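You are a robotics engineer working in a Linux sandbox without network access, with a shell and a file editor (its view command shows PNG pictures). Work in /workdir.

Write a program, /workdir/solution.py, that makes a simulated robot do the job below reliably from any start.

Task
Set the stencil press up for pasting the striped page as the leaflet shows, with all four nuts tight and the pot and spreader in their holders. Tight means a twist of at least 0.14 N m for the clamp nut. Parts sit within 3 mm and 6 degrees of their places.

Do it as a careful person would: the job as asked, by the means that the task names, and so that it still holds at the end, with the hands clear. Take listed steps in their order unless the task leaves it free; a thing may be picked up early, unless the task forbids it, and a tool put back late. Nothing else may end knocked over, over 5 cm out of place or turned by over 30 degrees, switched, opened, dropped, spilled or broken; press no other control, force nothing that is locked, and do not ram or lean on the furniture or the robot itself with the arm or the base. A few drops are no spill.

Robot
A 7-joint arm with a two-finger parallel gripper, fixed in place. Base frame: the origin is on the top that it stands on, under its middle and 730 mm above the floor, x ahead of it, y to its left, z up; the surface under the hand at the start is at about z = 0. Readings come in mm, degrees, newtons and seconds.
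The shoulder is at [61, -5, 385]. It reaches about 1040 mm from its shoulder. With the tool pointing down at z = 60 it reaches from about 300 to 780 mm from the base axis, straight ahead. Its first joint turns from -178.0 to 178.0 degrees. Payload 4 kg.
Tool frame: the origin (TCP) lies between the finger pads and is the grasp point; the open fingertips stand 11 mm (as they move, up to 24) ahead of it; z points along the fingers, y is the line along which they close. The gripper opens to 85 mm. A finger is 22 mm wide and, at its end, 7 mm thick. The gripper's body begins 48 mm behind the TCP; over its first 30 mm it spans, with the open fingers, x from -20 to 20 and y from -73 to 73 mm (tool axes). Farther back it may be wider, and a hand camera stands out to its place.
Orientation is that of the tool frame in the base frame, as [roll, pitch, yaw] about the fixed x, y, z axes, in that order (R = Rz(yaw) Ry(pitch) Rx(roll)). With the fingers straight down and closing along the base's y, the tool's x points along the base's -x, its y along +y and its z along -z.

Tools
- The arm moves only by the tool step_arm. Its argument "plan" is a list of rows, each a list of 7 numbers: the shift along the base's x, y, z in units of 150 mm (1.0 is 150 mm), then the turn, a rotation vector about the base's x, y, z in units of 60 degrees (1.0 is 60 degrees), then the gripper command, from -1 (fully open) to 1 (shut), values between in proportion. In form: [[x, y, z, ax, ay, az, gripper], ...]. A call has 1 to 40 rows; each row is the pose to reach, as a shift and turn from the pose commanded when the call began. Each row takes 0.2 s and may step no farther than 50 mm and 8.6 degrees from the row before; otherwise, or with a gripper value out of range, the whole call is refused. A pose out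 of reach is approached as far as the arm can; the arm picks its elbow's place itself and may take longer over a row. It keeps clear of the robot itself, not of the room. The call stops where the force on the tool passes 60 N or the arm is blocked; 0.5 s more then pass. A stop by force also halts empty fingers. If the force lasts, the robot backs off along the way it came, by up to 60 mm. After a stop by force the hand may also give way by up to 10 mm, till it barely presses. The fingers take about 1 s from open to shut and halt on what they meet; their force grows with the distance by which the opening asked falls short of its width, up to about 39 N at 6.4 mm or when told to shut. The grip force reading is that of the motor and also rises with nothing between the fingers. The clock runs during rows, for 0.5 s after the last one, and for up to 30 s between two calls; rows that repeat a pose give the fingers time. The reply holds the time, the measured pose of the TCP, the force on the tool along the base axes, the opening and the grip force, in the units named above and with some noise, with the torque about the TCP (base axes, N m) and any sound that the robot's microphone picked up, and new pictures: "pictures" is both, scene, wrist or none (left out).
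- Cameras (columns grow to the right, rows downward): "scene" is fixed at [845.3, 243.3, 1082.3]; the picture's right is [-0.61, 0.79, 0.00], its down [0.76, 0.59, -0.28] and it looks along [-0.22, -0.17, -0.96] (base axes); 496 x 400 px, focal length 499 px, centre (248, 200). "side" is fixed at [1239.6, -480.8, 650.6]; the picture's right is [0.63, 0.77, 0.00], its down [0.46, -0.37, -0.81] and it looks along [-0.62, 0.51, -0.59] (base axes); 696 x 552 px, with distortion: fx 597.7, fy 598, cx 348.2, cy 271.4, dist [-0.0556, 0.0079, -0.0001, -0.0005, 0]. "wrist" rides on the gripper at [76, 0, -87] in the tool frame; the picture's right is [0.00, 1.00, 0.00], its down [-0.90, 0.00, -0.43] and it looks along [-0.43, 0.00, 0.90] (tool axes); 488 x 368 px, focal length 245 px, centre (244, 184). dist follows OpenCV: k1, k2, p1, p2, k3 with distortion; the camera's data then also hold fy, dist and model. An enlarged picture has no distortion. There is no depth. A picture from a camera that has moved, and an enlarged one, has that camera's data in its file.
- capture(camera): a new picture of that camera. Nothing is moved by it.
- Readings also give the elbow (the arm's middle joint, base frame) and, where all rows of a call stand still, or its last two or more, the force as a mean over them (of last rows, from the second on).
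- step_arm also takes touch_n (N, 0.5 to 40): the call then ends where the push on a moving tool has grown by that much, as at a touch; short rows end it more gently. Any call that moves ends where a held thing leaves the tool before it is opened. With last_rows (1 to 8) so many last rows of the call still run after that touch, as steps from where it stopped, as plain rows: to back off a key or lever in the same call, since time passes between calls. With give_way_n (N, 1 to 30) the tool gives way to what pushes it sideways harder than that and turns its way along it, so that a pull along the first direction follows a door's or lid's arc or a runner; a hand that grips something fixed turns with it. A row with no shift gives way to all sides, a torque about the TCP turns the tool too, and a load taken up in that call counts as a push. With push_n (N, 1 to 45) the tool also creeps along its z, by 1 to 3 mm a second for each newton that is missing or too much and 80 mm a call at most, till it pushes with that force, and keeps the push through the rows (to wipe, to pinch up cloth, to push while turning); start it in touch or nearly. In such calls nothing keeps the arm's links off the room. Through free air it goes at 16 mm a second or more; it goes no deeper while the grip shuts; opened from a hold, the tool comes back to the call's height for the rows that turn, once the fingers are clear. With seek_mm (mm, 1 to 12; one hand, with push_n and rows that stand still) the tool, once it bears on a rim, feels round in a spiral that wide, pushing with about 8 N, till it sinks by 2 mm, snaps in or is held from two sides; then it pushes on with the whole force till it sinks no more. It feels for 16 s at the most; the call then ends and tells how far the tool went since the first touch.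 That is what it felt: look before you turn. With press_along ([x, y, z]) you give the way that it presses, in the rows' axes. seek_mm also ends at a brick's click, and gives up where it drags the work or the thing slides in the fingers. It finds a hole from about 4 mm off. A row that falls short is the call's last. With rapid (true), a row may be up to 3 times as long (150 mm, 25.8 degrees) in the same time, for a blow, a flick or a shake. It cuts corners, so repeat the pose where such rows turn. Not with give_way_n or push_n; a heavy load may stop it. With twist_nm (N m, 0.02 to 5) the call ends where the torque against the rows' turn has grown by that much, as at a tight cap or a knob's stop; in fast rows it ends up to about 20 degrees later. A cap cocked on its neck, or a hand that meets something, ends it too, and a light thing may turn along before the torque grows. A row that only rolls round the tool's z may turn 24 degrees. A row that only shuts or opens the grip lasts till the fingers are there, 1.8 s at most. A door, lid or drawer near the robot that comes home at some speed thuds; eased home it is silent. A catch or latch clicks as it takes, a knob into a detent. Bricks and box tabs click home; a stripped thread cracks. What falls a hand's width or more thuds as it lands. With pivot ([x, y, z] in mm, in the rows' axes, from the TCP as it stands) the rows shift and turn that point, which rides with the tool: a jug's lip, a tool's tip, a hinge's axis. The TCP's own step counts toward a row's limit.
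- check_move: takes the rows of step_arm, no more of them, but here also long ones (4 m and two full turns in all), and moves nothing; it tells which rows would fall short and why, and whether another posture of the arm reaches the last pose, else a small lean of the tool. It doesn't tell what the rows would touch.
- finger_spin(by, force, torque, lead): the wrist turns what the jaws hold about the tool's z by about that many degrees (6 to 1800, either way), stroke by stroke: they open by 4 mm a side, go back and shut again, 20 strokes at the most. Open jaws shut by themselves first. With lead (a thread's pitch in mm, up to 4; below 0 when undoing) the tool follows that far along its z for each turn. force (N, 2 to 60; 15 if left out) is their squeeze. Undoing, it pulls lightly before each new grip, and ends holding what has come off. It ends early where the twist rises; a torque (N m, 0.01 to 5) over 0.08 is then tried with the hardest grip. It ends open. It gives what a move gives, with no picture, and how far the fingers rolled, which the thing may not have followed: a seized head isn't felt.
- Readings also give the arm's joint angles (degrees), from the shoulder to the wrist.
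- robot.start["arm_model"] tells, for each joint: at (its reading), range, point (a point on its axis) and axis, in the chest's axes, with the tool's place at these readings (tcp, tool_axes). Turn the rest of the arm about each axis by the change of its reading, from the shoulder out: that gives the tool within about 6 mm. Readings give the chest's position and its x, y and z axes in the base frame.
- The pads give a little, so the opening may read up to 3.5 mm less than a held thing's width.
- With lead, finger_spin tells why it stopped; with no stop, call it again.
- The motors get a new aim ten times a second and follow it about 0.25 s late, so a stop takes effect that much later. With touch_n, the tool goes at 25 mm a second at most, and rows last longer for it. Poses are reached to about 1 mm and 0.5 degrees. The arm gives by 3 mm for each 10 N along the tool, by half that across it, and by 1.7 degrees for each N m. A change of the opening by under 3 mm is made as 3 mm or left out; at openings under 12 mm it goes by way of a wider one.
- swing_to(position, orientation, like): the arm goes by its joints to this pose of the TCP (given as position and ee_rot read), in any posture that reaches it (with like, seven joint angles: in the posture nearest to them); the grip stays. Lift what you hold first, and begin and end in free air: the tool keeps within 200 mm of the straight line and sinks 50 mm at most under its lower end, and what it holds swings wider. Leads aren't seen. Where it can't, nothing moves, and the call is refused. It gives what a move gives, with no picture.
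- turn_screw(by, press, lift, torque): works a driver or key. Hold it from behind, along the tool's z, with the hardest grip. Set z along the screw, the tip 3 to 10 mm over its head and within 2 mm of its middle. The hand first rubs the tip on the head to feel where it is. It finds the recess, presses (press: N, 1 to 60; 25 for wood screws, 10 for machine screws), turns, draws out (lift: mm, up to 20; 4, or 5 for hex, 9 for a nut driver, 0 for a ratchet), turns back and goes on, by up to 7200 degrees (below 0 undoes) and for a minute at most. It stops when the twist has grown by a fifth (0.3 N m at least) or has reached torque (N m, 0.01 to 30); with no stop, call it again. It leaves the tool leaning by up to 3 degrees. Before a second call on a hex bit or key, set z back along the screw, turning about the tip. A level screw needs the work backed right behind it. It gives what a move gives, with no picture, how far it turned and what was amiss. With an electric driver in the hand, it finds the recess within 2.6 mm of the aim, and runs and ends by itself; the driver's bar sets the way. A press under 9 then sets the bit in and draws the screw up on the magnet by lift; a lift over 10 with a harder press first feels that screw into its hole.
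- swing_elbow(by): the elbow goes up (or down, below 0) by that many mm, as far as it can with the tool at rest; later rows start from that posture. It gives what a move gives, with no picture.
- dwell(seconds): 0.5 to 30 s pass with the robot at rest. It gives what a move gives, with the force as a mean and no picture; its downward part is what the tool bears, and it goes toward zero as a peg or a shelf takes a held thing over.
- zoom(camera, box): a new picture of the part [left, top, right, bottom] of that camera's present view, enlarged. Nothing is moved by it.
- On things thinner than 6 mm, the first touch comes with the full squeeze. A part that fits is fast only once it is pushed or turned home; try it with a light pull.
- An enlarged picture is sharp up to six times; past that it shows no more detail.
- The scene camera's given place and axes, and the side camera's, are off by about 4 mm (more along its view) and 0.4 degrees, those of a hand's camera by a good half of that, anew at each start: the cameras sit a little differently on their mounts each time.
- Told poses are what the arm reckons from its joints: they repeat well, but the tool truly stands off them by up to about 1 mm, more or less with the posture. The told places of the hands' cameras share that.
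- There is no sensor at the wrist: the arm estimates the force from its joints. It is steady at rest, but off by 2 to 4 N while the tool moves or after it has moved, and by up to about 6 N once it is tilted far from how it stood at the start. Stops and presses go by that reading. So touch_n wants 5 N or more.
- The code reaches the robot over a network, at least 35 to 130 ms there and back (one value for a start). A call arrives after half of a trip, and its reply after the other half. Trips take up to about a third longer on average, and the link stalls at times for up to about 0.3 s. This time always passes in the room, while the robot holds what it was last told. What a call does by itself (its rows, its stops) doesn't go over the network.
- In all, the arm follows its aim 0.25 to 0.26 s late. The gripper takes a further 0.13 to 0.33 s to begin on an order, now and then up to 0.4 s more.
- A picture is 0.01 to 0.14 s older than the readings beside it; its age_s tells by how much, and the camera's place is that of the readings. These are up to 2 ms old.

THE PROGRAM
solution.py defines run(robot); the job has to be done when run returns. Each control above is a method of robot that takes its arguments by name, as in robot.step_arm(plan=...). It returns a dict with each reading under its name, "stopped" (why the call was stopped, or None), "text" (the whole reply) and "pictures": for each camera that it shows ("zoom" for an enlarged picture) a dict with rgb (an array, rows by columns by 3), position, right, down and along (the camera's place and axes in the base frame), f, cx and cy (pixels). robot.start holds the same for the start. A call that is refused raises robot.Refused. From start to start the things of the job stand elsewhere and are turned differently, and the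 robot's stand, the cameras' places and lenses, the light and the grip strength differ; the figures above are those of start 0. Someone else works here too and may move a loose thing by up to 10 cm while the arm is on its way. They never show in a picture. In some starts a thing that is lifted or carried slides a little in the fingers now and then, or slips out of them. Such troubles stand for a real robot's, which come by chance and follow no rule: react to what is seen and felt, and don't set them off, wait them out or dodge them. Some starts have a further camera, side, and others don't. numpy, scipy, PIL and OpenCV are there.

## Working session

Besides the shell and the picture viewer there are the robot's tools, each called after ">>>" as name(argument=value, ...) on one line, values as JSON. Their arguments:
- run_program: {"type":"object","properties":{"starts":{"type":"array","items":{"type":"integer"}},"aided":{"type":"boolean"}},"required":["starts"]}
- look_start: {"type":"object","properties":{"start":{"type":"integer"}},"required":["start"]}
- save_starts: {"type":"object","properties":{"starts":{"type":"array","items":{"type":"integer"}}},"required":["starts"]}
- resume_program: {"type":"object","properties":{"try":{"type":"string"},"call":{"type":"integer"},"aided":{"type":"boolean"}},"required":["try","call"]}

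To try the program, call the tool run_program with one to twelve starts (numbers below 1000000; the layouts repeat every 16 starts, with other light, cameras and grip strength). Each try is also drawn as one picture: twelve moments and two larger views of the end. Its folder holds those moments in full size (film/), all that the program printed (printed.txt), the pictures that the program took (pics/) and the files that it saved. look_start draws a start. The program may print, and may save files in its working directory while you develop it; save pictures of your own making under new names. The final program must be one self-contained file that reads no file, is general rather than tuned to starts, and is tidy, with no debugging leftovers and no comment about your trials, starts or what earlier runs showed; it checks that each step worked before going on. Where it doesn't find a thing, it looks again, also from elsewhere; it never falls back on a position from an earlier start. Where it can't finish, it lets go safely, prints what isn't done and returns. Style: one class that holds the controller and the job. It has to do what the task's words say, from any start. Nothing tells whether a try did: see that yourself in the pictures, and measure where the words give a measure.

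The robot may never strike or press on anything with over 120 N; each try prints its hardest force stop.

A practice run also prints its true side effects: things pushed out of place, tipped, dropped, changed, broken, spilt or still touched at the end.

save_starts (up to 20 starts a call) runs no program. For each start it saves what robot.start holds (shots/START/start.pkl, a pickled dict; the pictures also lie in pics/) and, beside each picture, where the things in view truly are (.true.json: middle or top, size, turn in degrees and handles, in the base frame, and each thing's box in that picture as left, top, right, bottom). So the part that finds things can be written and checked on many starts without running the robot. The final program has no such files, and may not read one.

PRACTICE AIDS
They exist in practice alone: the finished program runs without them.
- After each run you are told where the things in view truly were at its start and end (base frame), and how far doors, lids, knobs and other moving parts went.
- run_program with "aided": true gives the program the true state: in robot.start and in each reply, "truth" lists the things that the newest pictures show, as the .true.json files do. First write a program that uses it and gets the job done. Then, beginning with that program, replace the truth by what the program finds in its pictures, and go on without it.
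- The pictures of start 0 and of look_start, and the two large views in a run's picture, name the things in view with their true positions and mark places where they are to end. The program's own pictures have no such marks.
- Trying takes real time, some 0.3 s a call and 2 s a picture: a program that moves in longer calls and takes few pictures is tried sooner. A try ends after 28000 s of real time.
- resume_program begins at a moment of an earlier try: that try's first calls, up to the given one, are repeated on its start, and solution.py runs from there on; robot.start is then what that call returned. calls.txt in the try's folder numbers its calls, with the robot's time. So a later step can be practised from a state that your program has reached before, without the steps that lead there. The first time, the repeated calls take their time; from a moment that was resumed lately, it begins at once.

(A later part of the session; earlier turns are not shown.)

View /workdir/runs/004_start0/parts.png

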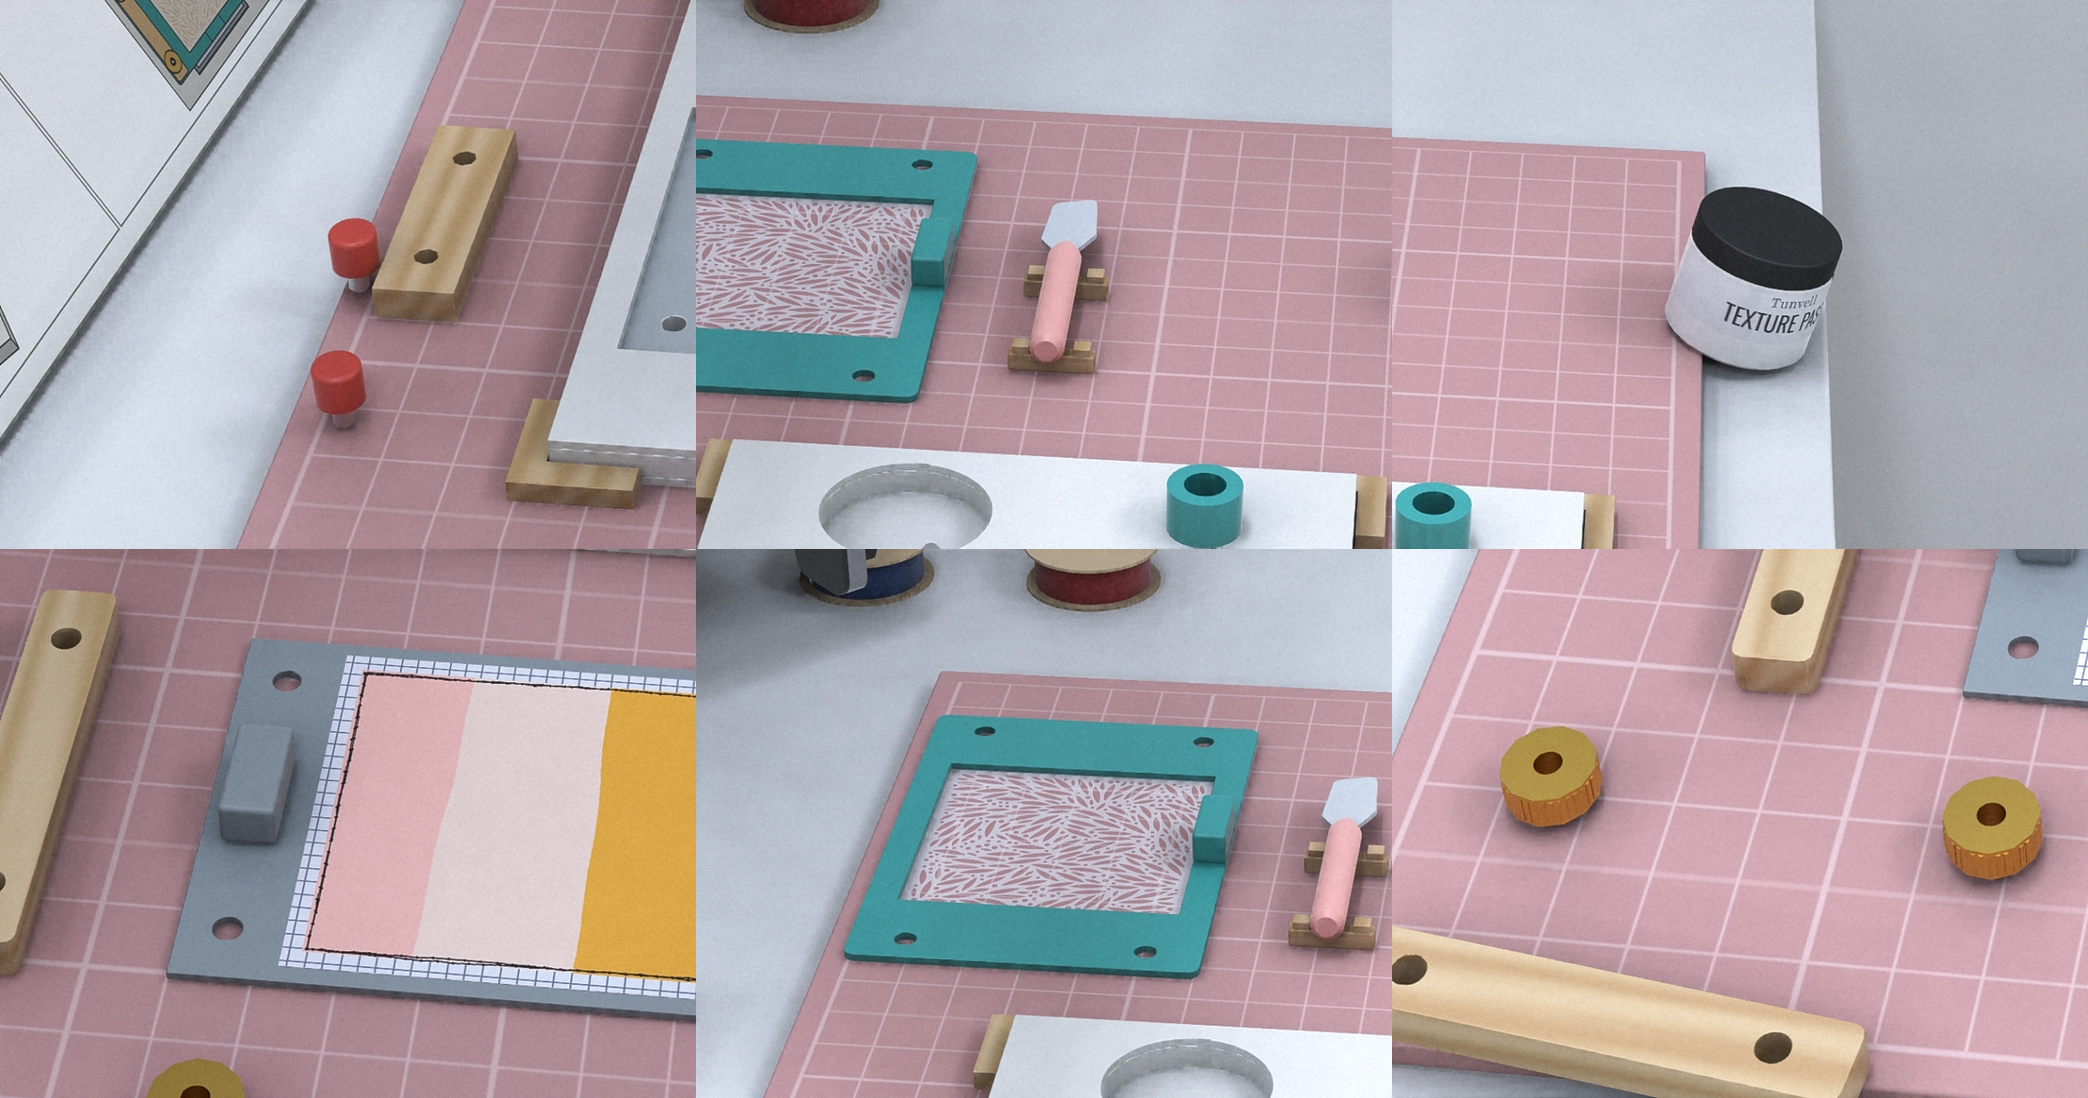

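```bash
cd /workdir; cat > tmp/k.py <<'EOF'
import pickle, numpy as np
from scipy.spatial.transform import Rotation as Rot
np.set_printoptions(precision=2,suppress=True,linewidth=150)
for s in range(16):
    d=pickle.load(open(f'shots/{s}/start.pkl','rb'))
    m=d['arm_model']
    def fk(q):
        T=np.eye(4); pts=[]
        for p,a,q0,qq in zip(m['point'],m['axis'],m['at'],q):
            p=np.array(p); a=np.array(a); a/=np.linalg.norm(a)
            pts.append(T[:3,:3]@p+T[:3,3])
            R=Rot.from_rotvec(a*np.radians(qq-q0)).as_matrix()
            A=np.eye(4);A[:3,:3]=R;A[:3,3]=p-R@p
            T=T@A
        return T[:3,:3]@m['tcp']+T[:3,3], T[:3,:3]@np.array(m['tool_axes']).T, np.array(pts)
    print(s,d['joint angles'],d['chest position'],d['chest axes'][0], d['elbow'])
    if s<2:
        for q in ([0]*7,[0,45,0,90,0,45,0],[20,45,0,90,0,45,0],[0,45,0,90,0,45,20]):
            p,R,pts=fk(q); print(q,p,R.T.ravel())
            if q==[0]*7: print(pts)
    w=d['pictures']['wrist']
    R=Rot.from_euler('xyz',d['ee_rot'],degrees=True).as_matrix()
    print('    cam',R.T@(w['position']-np.array(d['position'])),R.T@w['right'],R.T@w['along'], [k for k in w if k not in('rgb','position','right','down','along')])
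EOF
python3 tmp/k.py
```

```text
0 [12.3, 37.9, 45.0, 85.8, -28.0, 67.9, -142.7] [-0.0, 0.0, 384.8] [1.0, 0.0004, 0.0] [318.1, 49.0, 714.0]
[0, 0, 0, 0, 0, 0, 0] [  59.93    1.36 1044.66] [-1. -0. -0.  0. -1. -0. -0. -0.  1.]
[[  60.      0.   -128.3 ]
 [  59.94   -5.41   -0.  ]
 [  59.96  -11.75  210.5 ]
 [  59.95   -5.4   420.8 ]
 [  59.95    0.98  629.25]
 [  59.91    1.15  735.16]
 [  59.93    1.37  902.66]]
[0, 45, 0, 90, 0, 45, 0] [ 579.78    1.43 -234.21] [ 1.  0.  0.  0. -1. -0.  0.  0. -1.]
[20, 45, 0, 90, 0, 45, 0] [ 547.95  179.12 -234.21] [ 0.94  0.34  0.    0.34 -0.94 -0.    0.    0.   -1.  ]
[0, 45, 0, 90, 0, 45, 20] [ 579.78    1.42 -234.21] [ 0.94  0.34  0.    0.34 -0.94 -0.    0.    0.   -1.  ]
    cam [ 76.7   -0.17 -87.7 ] [-0.  1. -0.] [-0.43 -0.    0.9 ] ['f', 'cx', 'cy', 'age_s']
1 [-55.0, 18.5, 4.6, 93.8, -1.5, 67.8, -120.1] [0.0, 0.1, 384.8] [1.0, 0.0004, 0.0] [133.1, -112.8, 784.0]
[0, 0, 0, 0, 0, 0, 0] [  60.21    1.25 1044.66] [-1.  0.  0. -0. -1. -0.  0. -0.  1.]
[[  60.      0.   -128.3 ]
 [  60.01   -5.38    0.  ]
 [  59.99  -11.72  210.41]
 [  60.06   -5.36  420.82]
 [  60.11    0.98  629.19]
 [  60.09    1.2   735.16]
 [  60.11    1.3   902.66]]
[0, 45, 0, 90, 0, 45, 0] [ 579.74    1.21 -234.27] [ 1. -0. -0. -0. -1.  0. -0. -0. -1.]
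[20, 45, 0, 90, 0, 45, 0] [ 547.98  178.9  -234.27] [ 0.94  0.34 -0.    0.34 -0.94  0.   -0.   -0.   -1.  ]
[0, 45, 0, 90, 0, 45, 20] [ 579.76    1.18 -234.27] [ 0.94  0.34 -0.    0.34 -0.94  0.   -0.   -0.   -1.  ]
    cam [ 76.5   0.2 -87.8] [0. 1. 0.] [-0.43 -0.    0.9 ] ['f', 'cx', 'cy', 'age_s']
2 [-26.8, 22.2, -56.5, 108.2, 21.1, 60.7, 141.7] [0.1, 0.0, 384.7] [1.0, 0.0, 0.0] [194.1, -76.9, 775.8]
    cam [ 76.35  -0.25 -87.53] [-0.  1.  0.] [-0.43 -0.    0.9 ] ['f', 'cx', 'cy', 'age_s']
3 [-1.5, 20.6, -39.9, 98.5, 14.4, 66.0, 137.3] [-0.4, -0.0, 384.7] [1.0, 0.0, 0.0] [203.9, -11.0, 779.9]
    cam [ 76.55  -0.03 -87.73] [0. 1. 0.] [-0.43 -0.    0.9 ] ['f', 'cx', 'cy', 'age_s']
4 [21.5, 42.4, 46.9, 87.0, -32.9, 65.1, -147.9] [0.2, -0.1, 384.8] [1.0, 0.0004, 0.0] [329.9, 98.9, 693.1]
    cam [ 75.85  -0.77 -87.73] [0. 1. 0.] [-0.43  0.    0.9 ] ['f', 'cx', 'cy', 'age_s']
5 [-38.9, 20.5, 6.1, 101.2, -2.4, 58.4, -134.1] [0.0, 0.1, 384.8] [1.0, 0.0, 0.0] [172.0, -97.0, 779.0]
    cam [ 76.2   0.7 -87.4] [0. 1. 0.] [-0.43 -0.    0.9 ] ['f', 'cx', 'cy', 'age_s']
6 [22.7, 38.5, -17.4, 77.6, 11.8, 65.6, 138.6] [0.0, 0.0, 384.7] [1.0, 0.0004, 0.0] [302.1, 95.1, 714.9]
    cam [ 76.75   0.1  -87.83] [ 0.  1. -0.] [-0.43  0.    0.9 ] ['f', 'cx', 'cy', 'age_s']
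7 [-69.3, 21.3, 3.2, 94.1, -1.3, 64.7, -107.1] [0.0, 0.0, 384.8] [1.0, 0.0, 0.0] [109.0, -145.1, 777.1]
    cam [ 75.7  -0.7 -87.3] [-0.  1. -0.] [-0.43 -0.    0.9 ] ['f', 'cx', 'cy', 'age_s']
8 [3.3, 32.7, 39.6, 88.3, -22.0, 67.0, -139.5] [0.1, -0.0, 384.7] [1.0, 0.0004, 0.0] [291.1, 7.0, 737.0]
    cam [ 75.4  -1.2 -88.1] [-0.  1. -0.] [-0.43  0.    0.9 ] ['f', 'cx', 'cy', 'age_s']
9 [-25.4, 27.6, 17.1, 80.3, -8.0, 73.2, -136.7] [0.0, 0.0, 384.8] [1.0, 0.0002, 0.0] [235.1, -88.9, 756.9]
    cam [ 75.05   0.72 -87.57] [-0.  1.  0.] [-0.43 -0.    0.9 ] ['f', 'cx', 'cy', 'age_s']
10 [-10.4, 36.6, -42.7, 94.2, 27.7, 60.2, 139.2] [-0.1, -0.1, 384.8] [1.0, -0.0002, 0.0] [302.1, -51.9, 724.9]
    cam [ 75.2  -1.  -88. ] [ 0.  1. -0.] [-0.43  0.    0.9 ] ['f', 'cx', 'cy', 'age_s']
11 [20.4, 35.3, 46.5, 95.9, -28.5, 61.3, -145.1] [-0.0, -0.0, 384.8] [1.0, -0.0002, 0.0] [294.1, 79.0, 726.2]
    cam [ 75.75   0.7  -87.53] [-0.  1. -0.] [-0.43  0.    0.9 ] ['f', 'cx', 'cy', 'age_s']
12 [27.2, 29.1, -15.8, 80.8, 8.0, 71.2, 136.3] [0.0, -0.1, 384.7] [1.0, 0.0002, 0.0] [242.9, 87.8, 753.0]
    cam [ 75.4  -1.  -87.8] [ 0.  1. -0.] [-0.43  0.    0.9 ] ['f', 'cx', 'cy', 'age_s']
13 [42.2, 33.1, -4.3, 87.6, 2.7, 59.4, 132.9] [-0.0, 0.1, 384.6] [1.0, 0.0004, 0.0] [234.0, 150.0, 737.0]
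    cam [ 76.3   -0.17 -87.5 ] [-0.  1. -0.] [-0.43 -0.    0.9 ] ['f', 'cx', 'cy', 'age_s']
14 [-4.8, 32.2, 33.7, 83.3, -18.3, 70.1, -139.3] [-0.1, -0.1, 384.6] [1.0, 0.0004, 0.0] [286.0, -25.0, 739.1]
    cam [ 76.7   0.5 -87.7] [0. 1. 0.] [-0.43  0.    0.9 ] ['f', 'cx', 'cy', 'age_s']
15 [-37.8, 24.2, 5.9, 103.5, -3.1, 52.5, -134.9] [-0.0, -0.0, 384.7] [1.0, 0.0004, 0.0] [193.1, -110.1, 768.1]
    cam [ 75.9    0.55 -87.5 ] [-0.  1.  0.] [-0.43 -0.    0.9 ] ['f', 'cx', 'cy', 'age_s']
```

```bash
cd /workdir; mkdir -p dev; cat > dev/base.py <<'EOF'
import numpy as np, pickle, time
from scipy.spatial.transform import Rotation as Rot
np.set_printoptions(precision=2,suppress=True,linewidth=170)
def down(yaw):
    a=np.radians(yaw); c,s=np.cos(a),np.sin(a)
    return np.array([[c,s,0],[s,-c,0],[0,0,-1.]])
def rv(axis,deg):
    axis=np.array(axis,float); return Rot.from_rotvec(axis/np.linalg.norm(axis)*np.radians(deg)).as_matrix()
class Base:
    def __init__(s,robot):
        s.robot=robot; s.take(robot.start); s.cp=s.p.copy(); s.cR=s.R.copy(); s.g=-1. if s.r['opening']>80 else 1.; s.shots=[]
    def take(s,r):
        s.r=r; s.p=np.array(r['position'],float); s.R=Rot.from_euler('xyz',r['ee_rot'],degrees=True).as_matrix(); s.q=np.array(r['joint angles'])
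    def say(s,tag=''):
        r=s.r
        print(tag,'t',r['clock'],'p',s.p,'e',s.p-s.cp,'er',np.degrees(Rot.from_matrix(s.R@s.cR.T).as_rotvec()),'F',r['wrist_force'],'T',r['ft_torque'],'op',r['opening'],r['gripper_force'],'q',s.q,r['stopped'] or '')
    def move(s,p=None,R=None,g=None,step=40.,hold=0,**kw):
        p=s.cp if p is None else np.array(p,float); R=s.cR if R is None else R
        if g is not None: s.g=g
        d=p-s.cp; w=np.degrees(Rot.from_matrix(R@s.cR.T).as_rotvec())
        n=int(max(1,np.ceil(np.linalg.norm(d)/step),np.ceil(np.linalg.norm(w)/8.)))
        n=min(n,40-hold)
        rows=[[*(d*k/n/150),*(w*k/n/60),s.g] for k in range(1,n+1)]
        rows+=[rows[-1]]*hold
        r=s.robot.step_arm(plan=[[float(x) for x in row] for row in rows],**kw); s.take(r)
        s.cp,s.cR=p.copy(),R.copy()
        if r['stopped']: s.cp,s.cR=s.p.copy(),s.R.copy()
        return r
    def swing(s,p,R,like=None):
        kw={} if like is None else {'like':[float(x) for x in like]}
        r=s.robot.swing_to(position=[float(x) for x in p],orientation=[float(x) for x in Rot.from_matrix(R).as_euler('xyz',degrees=True)],**kw)
        s.take(r); s.cp,s.cR=np.array(p,float),R.copy(); return r
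    def snap(s,tag,box=None,cam='wrist'):
        if box is None: r=s.robot.capture(camera=cam); pic=r['pictures'][cam]
        else: r=s.robot.zoom(camera=cam,box=[float(x) for x in box]); pic=r['pictures']['zoom']
        pic=dict(pic,tag=tag,p=s.p.copy(),R=s.R.copy(),q=s.q.copy(),truth=r.get('truth'),opening=s.r['opening']); s.shots.append(pic); return pic
    def aim(s,tag,X,half,cam='wrist'):
        if cam=='wrist':
            c=s.p+s.R@[76,0,-87.5]; rt=s.R[:,1]; dn=s.R@[-.9024,0,-.4308]; al=s.R@[-.4308,0,.9024]; f,cx,cy=245.3,244,184
        else:
            P=s.robot.start['pictures'][cam]; c,rt,dn,al,f,cx,cy=[P[k] for k in('position','right','down','along','f','cx','cy')]
        d=np.array(X)-c; z=d@al; u=cx+f*d@rt/z; v=cy+f*d@dn/z; h=max(f*half/z,cx/6/1.0); hv=h*cy/cx
        u=np.clip(u,h,2*cx-h); v=np.clip(v,hv,2*cy-hv)
        return s.snap(tag,[u-h,v-hv,u+h,v+hv],cam)
    def save(s,name='shots.pkl'):
        pickle.dump(s.shots,open(name,'wb'))
EOF
cat > solution.py <<'EOF'
import sys; sys.path.insert(0,'/workdir/dev')
from base import *
def run(robot):
    b=Base(robot); t0=time.time()
    C=np.array([576.,39,21])
    b.move([560,-60,380]); b.say('up'); print(time.time()-t0)
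    r=b.swing([576,39,300],down(0),[4,30,0,90,0,60,0]); b.say('sw'); print(r['text'],time.time()-t0)
    b.move([576,39,200]); b.say(); b.move(); b.say()
    for yaw in (0,90,170,-90,-160):
        if yaw==-90: b.move(R=down(40))
        b.move(R=down(yaw),hold=1); b.say(yaw); print(time.time()-t0)
        p=b.snap(f'y{yaw}'); print(time.time()-t0, b.R.T@(p['position']-b.p), b.R.T@p['right'],b.R.T@p['along'])
        b.aim(f'z{yaw}',C,160)
    b.move(R=down(-45)); b.move(R=down(45))
    b.aim('side',b.p+[0,0,70],130,'side')
    b.move(R=down(135)); b.aim('side',b.p+[0,0,70],130,'side')
    b.move(g=1,hold=5); b.say('shut'); b.snap('shut'); b.aim('side',b.p+[0,0,70],130,'side')
    b.move(R=down(45)); b.aim('side',b.p+[0,0,70],130,'side')
    b.aim('base',[30,0,60],260,'side');b.aim('base',[30,0,60],260,'scene')
    b.save()
EOF
```

```text
(no output)
```

>>> run_program(starts=[0], aided=true)

```text
start 0: the program ran to its end; ended at 48 s after 32 calls; force stops 0; side effects: none; picture: runs/005_start0/film.png
truly, at the start (base frame, mm): mounted striped page middle [770.0, -99.0, 15.0], turned 135.0 degrees; framed leaf stencil middle [308.0, 152.0, 16.0], turned 135.0 degrees; red register pin middle [493.0, -125.0, 19.0], turned -107.0 degrees; clamp bar middle [675.0, -194.0, 14.0], turned -135.0 degrees; red register pin middle [542.0, -159.0, 19.0], turned -9.0 degrees; clamp bar middle [778.0, -318.0, 14.0], turned 127.0 degrees; sealed paste pot middle [496.0, 340.0, 27.0], turned 77.0 degrees; pink paste spreader middle [394.0, 213.0, 21.0], turned -135.0 degrees; clamp nut middle [713.0, -292.0, 14.0], turned 14.0 degrees; clamp nut middle [620.0, -207.0, 14.0], turned 15.0 degrees; clamp nut middle [789.0, -222.0, 14.0], turned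 173.0 degrees; clamp nut middle [875.0, -197.0, 14.0], turned 92.0 degrees; press leaflet middle [355.0, -225.0, 133.0], turned 128.0 degrees; stencil press middle [576.0, 39.0, 28.0], turned 135.0 degrees; pink project board middle [562.0, 25.0, 10.0], turned 135.0 degrees
truly, at the end (base frame, mm): mounted striped page middle [770.0, -99.0, 15.0], turned 135.0 degrees; framed leaf stencil middle [308.0, 152.0, 16.0], turned 135.0 degrees; red register pin middle [493.0, -125.0, 19.0], turned -107.0 degrees; clamp bar middle [675.0, -194.0, 14.0], turned -135.0 degrees; red register pin middle [542.0, -159.0, 19.0], turned -9.0 degrees; clamp bar middle [778.0, -318.0, 14.0], turned 127.0 degrees; sealed paste pot middle [496.0, 340.0, 27.0], turned 77.0 degrees; pink paste spreader middle [394.0, 213.0, 21.0], turned -135.0 degrees; clamp nut middle [713.0, -292.0, 14.0], turned 14.0 degrees; clamp nut middle [620.0, -207.0, 14.0], turned 15.0 degrees; clamp nut middle [789.0, -222.0, 14.0], turned 173.0 degrees; clamp nut middle [875.0, -197.0, 14.0], turned 92.0 degrees; stencil press middle [576.0, 39.0, 28.0], turned 135.0 degrees; pink project board middle [562.0, 25.0, 10.0], turned 135.0 degrees; press leaflet middle [355.0, -225.0, 133.0], turned 128.0 degrees
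3 0.3 0.3] er [-0.1 -0.  -0. ] F [0.5, -0.3, 0.5] T [0.03, 0.16, 0.05] op 85.0 0.1 q [  20.2   32.5   47.7   75.7  -23.6   81.7 -153.7] 
0.6454370021820068
sw t 9.9 p [576.4  39.1 300.2] e [0.4 0.1 0.2] er [-0.3  0.  -0.3] F [1.3, -0.9, 0.4] T [0.18, 0.22, -0.1] op 85.0 0.0 q [ 9.4 33.2  8.4 80.9 -4.7 66.3 -0.7] 
clock: 9.9
position: [576.4, 39.1, 300.2]
ee_rot: [179.7, 0.0, -0.3]
wrist_force: [1.3, -0.9, 0.4]
ft_torque: [0.18, 0.22, -0.1]
opening: 85.0
gripper_force: 0.0
joint angles: [9.4, 33.2, 8.4, 80.9, -4.7, 66.3, -0.7]
elbow: [288.9, 32.0, 737.0]
chest position: [-0.0, 0.0, 384.8]
chest axes: [[1.0, 0.0, 0.0], [0.0, 1.0, 0.0], [0.0, 0.0, 1.0]] 4.175030946731567
 t 11.1 p [576.3  38.8 199.6] e [ 0.3 -0.2 -0.4] er [0.  0.  0.2] F [-0.2, -1.1, 0.5] T [0.16, 0.03, -0.02] op 85.0 0.1 q [ 8.4 40.3  7.1 88.6 -5.9 51.5  0.9] 
 t 11.9 p [576.   39.2 199.8] e [ 0.   0.2 -0.2] er [ 0.  -0.1  0.2] F [0.3, -0.6, 0.6] T [0.12, 0.07, -0.02] op 85.0 0.0 q [ 8.5 40.2  7.1 88.7 -5.9 51.4  0.8] 
0 t 12.9 p [576.   39.2 199.8] e [ 0.   0.2 -0.2] er [ 0.  -0.1  0.2] F [0.3, -0.4, 0.7] T [0.1, 0.08, -0.03] op 85.0 0.1 q [ 8.5 40.2  7.1 88.7 -5.9 51.4  0.8] 
5.591330528259277
5.96695613861084 [ 75.05   0.56 -87.57] [-0.  1.  0.] [-0.43 -0.    0.9 ]
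90 t 16.4 p [576.3  38.7 199.9] e [ 0.3 -0.3 -0.1] er [ 0.1 -0.2  0.1] F [1.4, -0.8, 0.1] T [0.13, 0.17, 0.01] op 85.0 0.0 q [ -6.3  41.8 -17.4  88.1  14.5  52.2  74.3] 
7.575225591659546
7.971837759017944 [ 75.25  -0.76 -87.37] [-0.  1. -0.] [-0.43 -0.    0.9 ]
170 t 19.7 p [575.6  38.9 199.7] e [-0.4 -0.1 -0.3] er [ 0.18 -0.13 -0.1 ] F [0.1, 0.2, 0.9] T [0.04, 0.14, 0.05] op 85.0 0.1 q [-17.2  46.2 -37.1  87.7  31.2  56.6 141.1] 
9.384031772613525
9.701676845550537 [ 76.27  -0.61 -87.74] [-0.  1. -0.] [-0.43 -0.    0.9 ]
-90 t 28.2 p [575.9  38.8 199.8] e [-0.1 -0.2 -0.2] er [ 0.2 -0.1  0.1] F [-0.2, -1.4, 0.3] T [0.34, 0.13, -0.07] op 85.0 0.0 q [ 22.8  42.8  31.5  89.4 -25.9  55.1 -73. ] 
13.387480020523071
13.696420669555664 [ 75.99   0.88 -87.47] [-0.  1.  0.] [-0.43 -0.    0.9 ]
-160 t 31.2 p [576.3  39.2 200.1] e [0.3 0.2 0.1] er [-0.06 -0.13 -0.  ] F [0.9, -1.3, 0.6] T [0.12, 0.14, 0.13] op 85.0 0.0 q [  31.9   47.5   48.6   89.7  -39.2   60.9 -132.8] 
14.953503608703613
15.25475263595581 [ 76.62   0.02 -87.43] [ 0.  1. -0.] [-0.43  0.    0.9 ]
shut t 44.4 p [576.   38.9 200.1] e [ 0.  -0.1  0.1] er [-0.   -0.14 -0.1 ] F [-0.3, -1.9, 0.3] T [0.37, -0.03, 0.03] op 0.0 27.6 q [-12.7  44.  -28.8  87.8  24.3  54.4 111.3]
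```

```bash
cd /workdir; cat > dev/show.py <<'EOF'
import pickle, sys, numpy as np
from PIL import Image, ImageDraw
def sheet(ims,path,cols=3,w=None,labels=None):
    w=w or ims[0].shape[1]; h=int(w*368/488)
    rows=(len(ims)+cols-1)//cols
    W=Image.new('RGB',(cols*w,rows*h))
    for i,im in enumerate(ims):
        I=Image.fromarray(np.ascontiguousarray(im)).resize((w,h),Image.LANCZOS)
        if labels: ImageDraw.Draw(I).text((3,3),str(labels[i]),fill=(255,255,0),stroke_width=1,stroke_fill=(0,0,0))
        W.paste(I,((i%cols)*w,(i//cols)*h))
    W.save(path)
if __name__=='__main__':
    S=pickle.load(open(sys.argv[1],'rb'))
    idx=[int(x) for x in sys.argv[2].split(',')] if len(sys.argv)>2 and sys.argv[2]!='all' else range(len(S))
    cols=int(sys.argv[3]) if len(sys.argv)>3 else 3
    w=int(sys.argv[4]) if len(sys.argv)>4 else 488
    sheet([S[i]['rgb'] for i in idx],'/workdir/tmp/v.png',cols,w,[f"{i} {S[i].get('tag')}" for i in idx])
EOF
python3 dev/show.py runs/005_start0/shots.pkl 0,1,3,10,11,12,13,14,15,16 3 520
```

```text
(no output)
```

View /workdir/tmp/v.png

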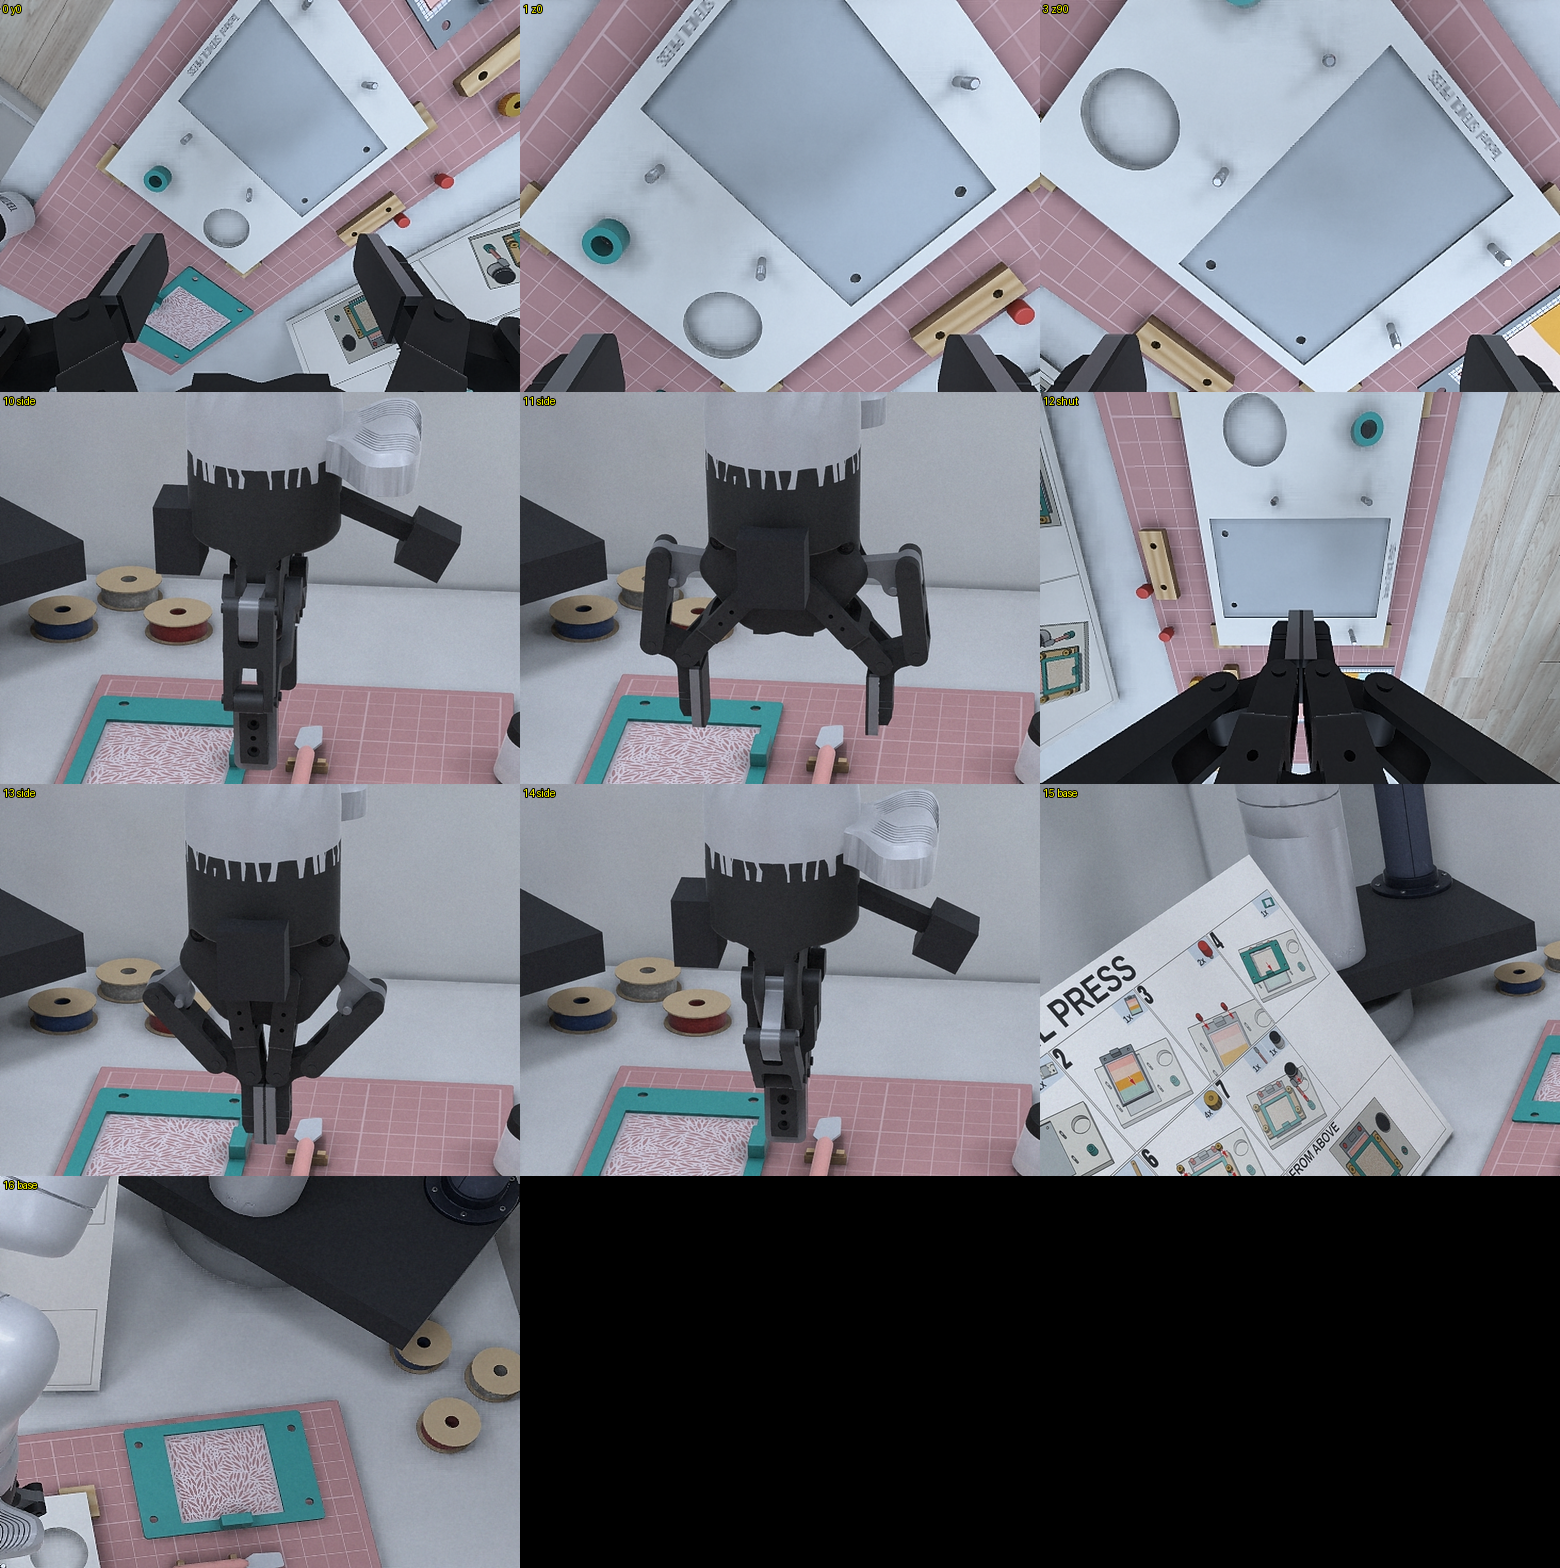

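```bash
cd /workdir; cat > dev/truth.py <<'EOF'
import json, numpy as np
def things(s):
    T={}
    for c in ('scene','side','wrist'):
        try: t=json.load(open(f'/workdir/shots/{s}/pics/000_{c}.true.json'))['things']
        except Exception: continue
        for x in t: T[(x['name'],tuple(x['centre']))]=x
    return list(T.values())
def press(T):
    pg=[x for x in T if 'page' in x['name']][0]; a=np.radians(pg['yaw']); R=np.array([[np.cos(a),-np.sin(a)],[np.sin(a),np.cos(a)]])
    return np.array(pg['centre'][:2])-R@[-235,-39.6]*1.0, pg['yaw'], R
EOF
cat > tmp/b.py <<'EOF'
import sys; sys.path.insert(0,'dev')
from truth import *
np.set_printoptions(precision=0,suppress=True)
for s in range(16):
    T=things(s); c,yaw,R=press(T)
    o=[]
    for x in sorted(T,key=lambda x:x['name']):
        n=x['name'].split()[-1]
        if n in('tin','reel'): continue
        if s>0 and n in ('page','stencil','spreader','board','press'): continue
        o.append(f"{n}{R.T@(x['centre'][:2]-c)}"+(f"{x['yaw']-yaw:.0f}" if n in('leaflet',) else ''))
    print(s,c,yaw,'base',R.T@(np.array([60,0])-c),' '.join(o))
EOF
python3 tmp/b.py
```

```text
0 [576.  39.] 135.0 base [337. 392.] bar[-235.   95.] bar[-396.  110.] nut[-331.  137.] nut[-205.  143.] nut[-335.   34.] nut[-379.  -45.] stencil[269. 110.] page[-235.  -40.] spreader[251.   6.] board[-0. 20.] leaflet[-31. 343.]-7 pin[-58. 175.] pin[-116.  164.] pot[ 269. -156.] press[-0. -0.]
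1 [541.   3.] 135.0 base [338. 342.] bar[-235.   95.] bar[-234.  149.] nut[-414.    4.] nut[-294.  194.] nut[-345. -149.] nut[-390.  -47.] leaflet[ 25. 348.]-2 pin[-152.  187.] pin[ 43. 235.] pot[ 271. -152.]
2 [533. -10.] 45.0 base [-328.  342.] bar[-409.   75.] bar[-235.  148.] nut[-226.  100.] nut[-383.  -62.] nut[-135.  171.] nut[-349.  125.] leaflet[ -4. 342.]-5 pin[138. 163.] pin[ -2. 127.] pot[210. -89.]
3 [484. 370.] 90.0 base [-370.  424.] bar[-366. -136.] bar[-293.  188.] nut[-382.  117.] nut[-321.  -32.] nut[-188.  163.] nut[-334.   57.] leaflet[ 42. 327.]-7 pin[159.   1.] pin[-246.  165.] pot[329. -85.]
4 [541.   3.] 135.0 base [338. 342.] bar[-235.   95.] bar[-234.  149.] nut[-396.   59.] nut[-342.   32.] nut[-321.  135.] nut[-89. 148.] leaflet[-55. 334.]-2 pin[-282.  185.] pin[-100.  185.] pot[ 299. -159.]
5 [463. -81.] 45.0 base [-228.  342.] bar[-388.  153.] bar[-258.  125.] nut[-248. -156.] nut[-354.  -59.] nut[-396.  -30.] nut[-409. -140.] pin[-188.  173.] pin[201. -54.] pot[ 271. -157.]
6 [470.   3.] 135.0 base [288. 292.] bar[-235.   95.] bar[-356.   -4.] nut[-350.  161.] nut[-405. -147.] nut[-415.   86.] nut[-307.  139.] pin[-55. 216.] pin[-151.  158.] pot[ 266. -120.]
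7 [463. -81.] 45.0 base [-228.  342.] bar[-396. -102.] bar[-235.  150.] nut[-319.   98.] nut[-371.   84.] nut[-112.  146.] nut[-379.  144.] pin[ 87. 150.] pin[ 90. 187.] pot[265. -87.]
8 [505.  39.] 135.0 base [287. 342.] bar[-328.   76.] bar[-275.  192.] nut[-347. -138.] nut[-414.   64.] nut[-375.  192.] nut[-213.  202.] leaflet[-17. 347.]-3 pin[100. 168.] pin[-172.  141.] pot[ 230. -128.]
9 [533. -10.] 45.0 base [-328.  342.] bar[-391.  114.] bar[-265.  190.] nut[-329.  -54.] nut[-332.   19.] nut[-409.    8.] nut[-388.  -54.] pin[-119.  178.] pin[181. -54.] pot[ 186. -125.]
10 [484. 370.] 90.0 base [-370.  424.] bar[-392.  131.] bar[-273.  185.] nut[-409.   -2.] nut[-414.  -77.] nut[-341.   59.] nut[-337. -131.] pin[155. 130.] pot[339. -90.]
11 [384. 370.] 90.0 base [-370.  324.] bar[-235.   94.] bar[-313.  156.] nut[-414.   96.] nut[-377.  -52.] nut[-159.  172.] nut[-274. -156.] pin[ 71. 131.] pin[159.  25.] pot[ 291. -131.]
12 [533. -10.] 45.0 base [-328.  342.] bar[-235.   93.] bar[-256.  180.] nut[-377. -128.] nut[-339.  104.] nut[-415.   54.] nut[-340.  190.] leaflet[ 70. 309.]0 pin[156.  93.] pin[-66. 185.] pot[ 194. -155.]
13 [505.  39.] 135.0 base [287. 342.] bar[-236.   94.] bar[-359.  189.] nut[-387.  132.] nut[-326.  130.] nut[-134.  179.] nut[-259.  132.] pin[-131.  134.] pin[ 41. 185.] pot[275. -74.]
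14 [541.   3.] 135.0 base [338. 342.] bar[-235.   95.] bar[-368.  150.] nut[-321.  -40.] nut[-179.  151.] nut[-398.   64.] nut[-326.   40.] leaflet[-34. 314.]-3 pin[-248.  135.] pin[155. 120.] pot[ 188. -134.]
15 [505. 109.] 135.0 base [237. 392.] bar[-236.   94.] bar[-251.  160.] nut[-398.  -39.] nut[-415.  150.] nut[-350.  -46.] nut[-340.  147.] leaflet[-63. 322.]1 pin[125. 146.] pin[-132.  168.] pot[284. -58.]
```

```bash
cd /workdir; cat > solution.py <<'EOF'
import sys; sys.path.insert(0,'/workdir/dev')
from base import *
def run(robot):
    b=Base(robot)
    C=np.array([533.6,-10.6,0]); Q=rv([0,0,1],45)
    W=lambda x,y,z: C+Q@[x,y,z]
    b.move([450,0,330])
    b.swing(W(0,0,200),down(0),[0,30,0,90,0,60,0]); b.say('sw')
    def at(x,y,z,yaw):
        b.move(W(x,y,z),down(yaw+45),hold=1); b.say()
    for yaw in (-90,0,90):
        d=rv([0,0,1],yaw)@[1,0,0]
        at(-10*d[0],-10*d[1],230,yaw); b.snap('press'); b.aim('press',W(0,0,21),160)
        for (x,y,h) in ((-45,70,80),(-45,-60,80),(-110,0,70),(30,0,70),(90,50,45),(90,-50,30)):
            b.aim('press',W(x,y,21),h)
    for yaw in (0,-90,-170):
        at(-45,0,100,yaw); b.snap('near')
        for (x,y) in ((-118,30),(-118,-55),(28,30),(28,-55),(90,-50),(-83,75),(-7,75)): b.aim('stud',W(x,y,30),25)
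    for yaw in (-170,-90,0):
        at(-235,0,130,yaw); b.aim('page',W(-235,-40,12),130); b.aim('pageh',W(-235,35,12),65)
        b.aim('bar',W(-235,148,15),70); b.aim('nut',W(-226,100,15),22)
    for yaw in (0,-90,-170):
        at(230,50,120,yaw); b.aim('stencil',W(269,110,12),120); b.aim('stenh',W(269,54,12),45)
        b.aim('spreader',W(251,6,21),65); b.aim('pot',W(210,-89,30),50); b.aim('pin',W(138,163,18),20)
    at(0,100,200,-90); b.snap('leaf'); b.aim('rack',W(-45,150,15),60)
    at(0,100,260,0); b.snap('leaf')
    b.save()
EOF
```

```text
(no output)
```

>>> run_program(starts=[2], aided=true)

```text
start 2: the program ran to its end; ended at 56 s after 94 calls; force stops 0; side effects: none; picture: runs/006_start2/film.png
truly, at the start (base frame, mm): mounted striped page middle [395.0, -204.0, 15.0], turned 45.0 degrees; framed leaf stencil middle [647.0, 258.0, 16.0], turned 45.0 degrees; red register pin middle [515.0, 203.0, 19.0], turned -110.0 degrees; clamp bar middle [191.0, -246.0, 10.0], turned 45.0 degrees; red register pin middle [442.0, 78.0, 19.0], turned 137.0 degrees; clamp bar middle [262.0, -71.0, 14.0], turned 135.0 degrees; sealed paste pot middle [745.0, 76.0, 30.0], turned -21.0 degrees; pink paste spreader middle [708.0, 172.0, 21.0], turned 135.0 degrees; clamp nut middle [303.0, -99.0, 14.0], turned -113.0 degrees; clamp nut middle [306.0, -325.0, 14.0], turned 86.0 degrees; clamp nut middle [317.0, 16.0, 14.0], turned 151.0 degrees; clamp nut middle [198.0, -168.0, 14.0], turned -22.0 degrees; press leaflet middle [288.0, 229.0, 133.0], turned 40.0 degrees; pink project board middle [520.0, 4.0, 10.0], turned 45.0 degrees; stencil press middle [534.0, -11.0, 28.0], turned 45.0 degrees
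truly, at the end (base frame, mm): mounted striped page middle [395.0, -204.0, 15.0], turned 45.0 degrees; framed leaf stencil middle [647.0, 258.0, 16.0], turned 45.0 degrees; red register pin middle [515.0, 203.0, 19.0], turned -110.0 degrees; clamp bar middle [191.0, -246.0, 10.0], turned 45.0 degrees; red register pin middle [442.0, 78.0, 19.0], turned 137.0 degrees; clamp bar middle [262.0, -71.0, 14.0], turned 135.0 degrees; sealed paste pot middle [745.0, 76.0, 30.0], turned -21.0 degrees; pink paste spreader middle [708.0, 172.0, 21.0], turned 135.0 degrees; clamp nut middle [303.0, -99.0, 14.0], turned -113.0 degrees; clamp nut middle [306.0, -325.0, 14.0], turned 86.0 degrees; clamp nut middle [317.0, 16.0, 14.0], turned 151.0 degrees; clamp nut middle [198.0, -168.0, 14.0], turned -22.0 degrees; stencil press middle [534.0, -11.0, 28.0], turned 45.0 degrees; pink project board middle [520.0, 4.0, 10.0], turned 45.0 degrees; press leaflet middle [288.0, 229.0, 133.0], turned 40.0 degrees
.7 -12.5  97.5  10.   46.8  -7.1] 
 t 13.6 p [525.9  -3.4 229.5] e [-0.63  0.13 -0.5 ] er [-0.07 -0.07 -0.1 ] F [1.6, 0.4, -0.4] T [-0.1, 0.27, 0.04] op 85.3 0.0 q [ -0.5  32.2   0.   97.7   0.   50.  -44.6] 
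 t 17.1 p [526.5 -17.5 230.1] e [-0.03  0.17  0.1 ] er [-0.07 -0.07  0.1 ] F [0.0, 0.4, -0.7] T [-0.03, 0.03, 0.11] op 85.3 0.1 q [-18.4  35.  -24.8  96.8  17.9  52.   31.6] 
 t 20.6 p [540.8 -18.1 229.9] e [ 0.13 -0.43 -0.1 ] er [-0.    0.14  0.1 ] F [0.4, 1.0, -0.3] T [-0.19, -0.01, 0.06] op 85.3 0.0 q [-30.8  43.6 -48.1  93.1  36.2  60.2 106.8] 
 t 24.2 p [501.8 -41.8 100. ] e [0.02 0.62 0.  ] er [-0.07 -0.07 -0.1 ] F [0.9, 0.8, 0.0] T [-0.18, 0.19, 0.01] op 85.3 0.1 q [-16.2  45.8 -15.8 106.8  22.8  30.4  29.9] 
 t 27.8 p [501.7 -42.1 100.3] e [-0.08  0.32  0.3 ] er [ 0.21  0.07 -0.  ] F [0.7, 1.4, -0.1] T [-0.21, 0.18, 0.07] op 85.3 0.2 q [ -1.4  44.3   6.4 107.3  -9.7  29.  -30.5] 
 t 31.2 p [501.3 -42.   99.8] e [-0.48  0.42 -0.2 ] er [-0.03 -0.22  0.1 ] F [2.0, 0.4, -0.7] T [-0.17, 0.4, 0.09] op 85.3 0.1 q [ 11.9  46.4  26.1 108.3 -35.3  33.4 -87.5] 
 t 33.3 p [ 367.  -176.5  130.3] e [-0.43  0.27  0.3 ] er [-0.03 -0.22  0.1 ] F [0.9, 1.2, 0.3] T [-0.14, 0.17, 0.14] op 85.3 0.1 q [-13.2  35.7  23.3 124.8 -33.   25.2 -62. ] 
 t 36.5 p [ 367.2 -176.5  130.2] e [-0.23  0.27  0.2 ] er [-0.21  0.07  0.1 ] F [-0.1, 0.8, -0.7] T [-0.12, -0.03, 0.01] op 85.3 0.0 q [-27.1  34.4   3.8 124.   -5.2  21.8  -9.9] 
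 t 39.8 p [ 366.8 -177.1  130.3] e [-0.63 -0.33  0.3 ] er [-0.14 -0.    0.  ] F [1.4, -0.1, 1.1] T [-0.07, 0.23, 0.09] op 85.3 0.2 q [-43.5  36.3 -18.3 123.4  27.4  24.1  48.2] 
 t 43.4 p [660.6 187.6 119.8] e [-0.28  0.21 -0.2 ] er [-0.14 -0.    0.  ] F [-0.3, 0.9, -0.1] T [-0.27, -0.06, 0.06] op 85.3 0.2 q [  9.5  61.3 -17.9  62.   18.4  59.3  17. ] 
 t 46.8 p [661.  187.1 119.6] e [ 0.12 -0.29 -0.4 ] er [ 0.07  0.07 -0.  ] F [0.3, 0.9, -0.1] T [-0.29, 0.12, 0.05] op 85.3 0.0 q [ 18.6  59.7   3.3  62.5  -3.4  58.  -60.1] 
 t 50.0 p [660.  187.3 119.3] e [-0.88 -0.09 -0.7 ] er [-0.14 -0.02 -0.1 ] F [-0.2, 1.5, -0.1] T [-0.32, 0.02, 0.13] op 85.3 0.0 q [  26.5   60.5   20.8   63.3  -20.9   59.6 -130.1] 
 t 53.1 p [462.7  59.7 199.9] e [-0.19 -0.41 -0.1 ] er [ 0.   -0.14  0.1 ] F [1.2, 0.5, -0.9] T [-0.06, 0.21, 0.08] op 85.3 0.2 q [  8.5  29.3   0.3 111.2  -0.2  39.4 -53. ] 
 t 56.4 p [462.7  60.1 260.1] e [-0.19 -0.01  0.1 ] er [-0.07 -0.07  0.  ] F [0.8, 0.7, -1.2] T [-0.2, 0.13, -0.04] op 85.3 0.1 q [-10.4  25.9 -26.  106.   14.3  51.4  22.8]
```

```bash
cd /workdir; python3 - <<'EOF'
import pickle
S=pickle.load(open('runs/006_start2/shots.pkl','rb'))
print([(i,s['tag']) for i,s in enumerate(S)])
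EOF
python3 dev/show.py runs/006_start2/shots.pkl 2,6,7,25,27,29,52,53,54,55,65,66,67,68,69,75 4 488
```

```text
[(0, 'press'), (1, 'press'), (2, 'press'), (3, 'press'), (4, 'press'), (5, 'press'), (6, 'press'), (7, 'press'), (8, 'press'), (9, 'press'), (10, 'press'), (11, 'press'), (12, 'press'), (13, 'press'), (14, 'press'), (15, 'press'), (16, 'press'), (17, 'press'), (18, 'press'), (19, 'press'), (20, 'press'), (21, 'press'), (22, 'press'), (23, 'press'), (24, 'near'), (25, 'stud'), (26, 'stud'), (27, 'stud'), (28, 'stud'), (29, 'stud'), (30, 'stud'), (31, 'stud'), (32, 'near'), (33, 'stud'), (34, 'stud'), (35, 'stud'), (36, 'stud'), (37, 'stud'), (38, 'stud'), (39, 'stud'), (40, 'near'), (41, 'stud'), (42, 'stud'), (43, 'stud'), (44, 'stud'), (45, 'stud'), (46, 'stud'), (47, 'stud'), (48, 'page'), (49, 'pageh'), (50, 'bar'), (51, 'nut'), (52, 'page'), (53, 'pageh'), (54, 'bar'), (55, 'nut'), (56, 'page'), (57, 'pageh'), (58, 'bar'), (59, 'nut'), (60, 'stencil'), (61, 'stenh'), (62, 'spreader'), (63, 'pot'), (64, 'pin'), (65, 'stencil'), (66, 'stenh'), (67, 'spreader'), (68, 'pot'), (69, 'pin'), (70, 'stencil'), (71, 'stenh'), (72, 'spreader'), (73, 'pot'), (74, 'pin'), (75, 'leaf'), (76, 'rack'), (77, 'leaf')]
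```

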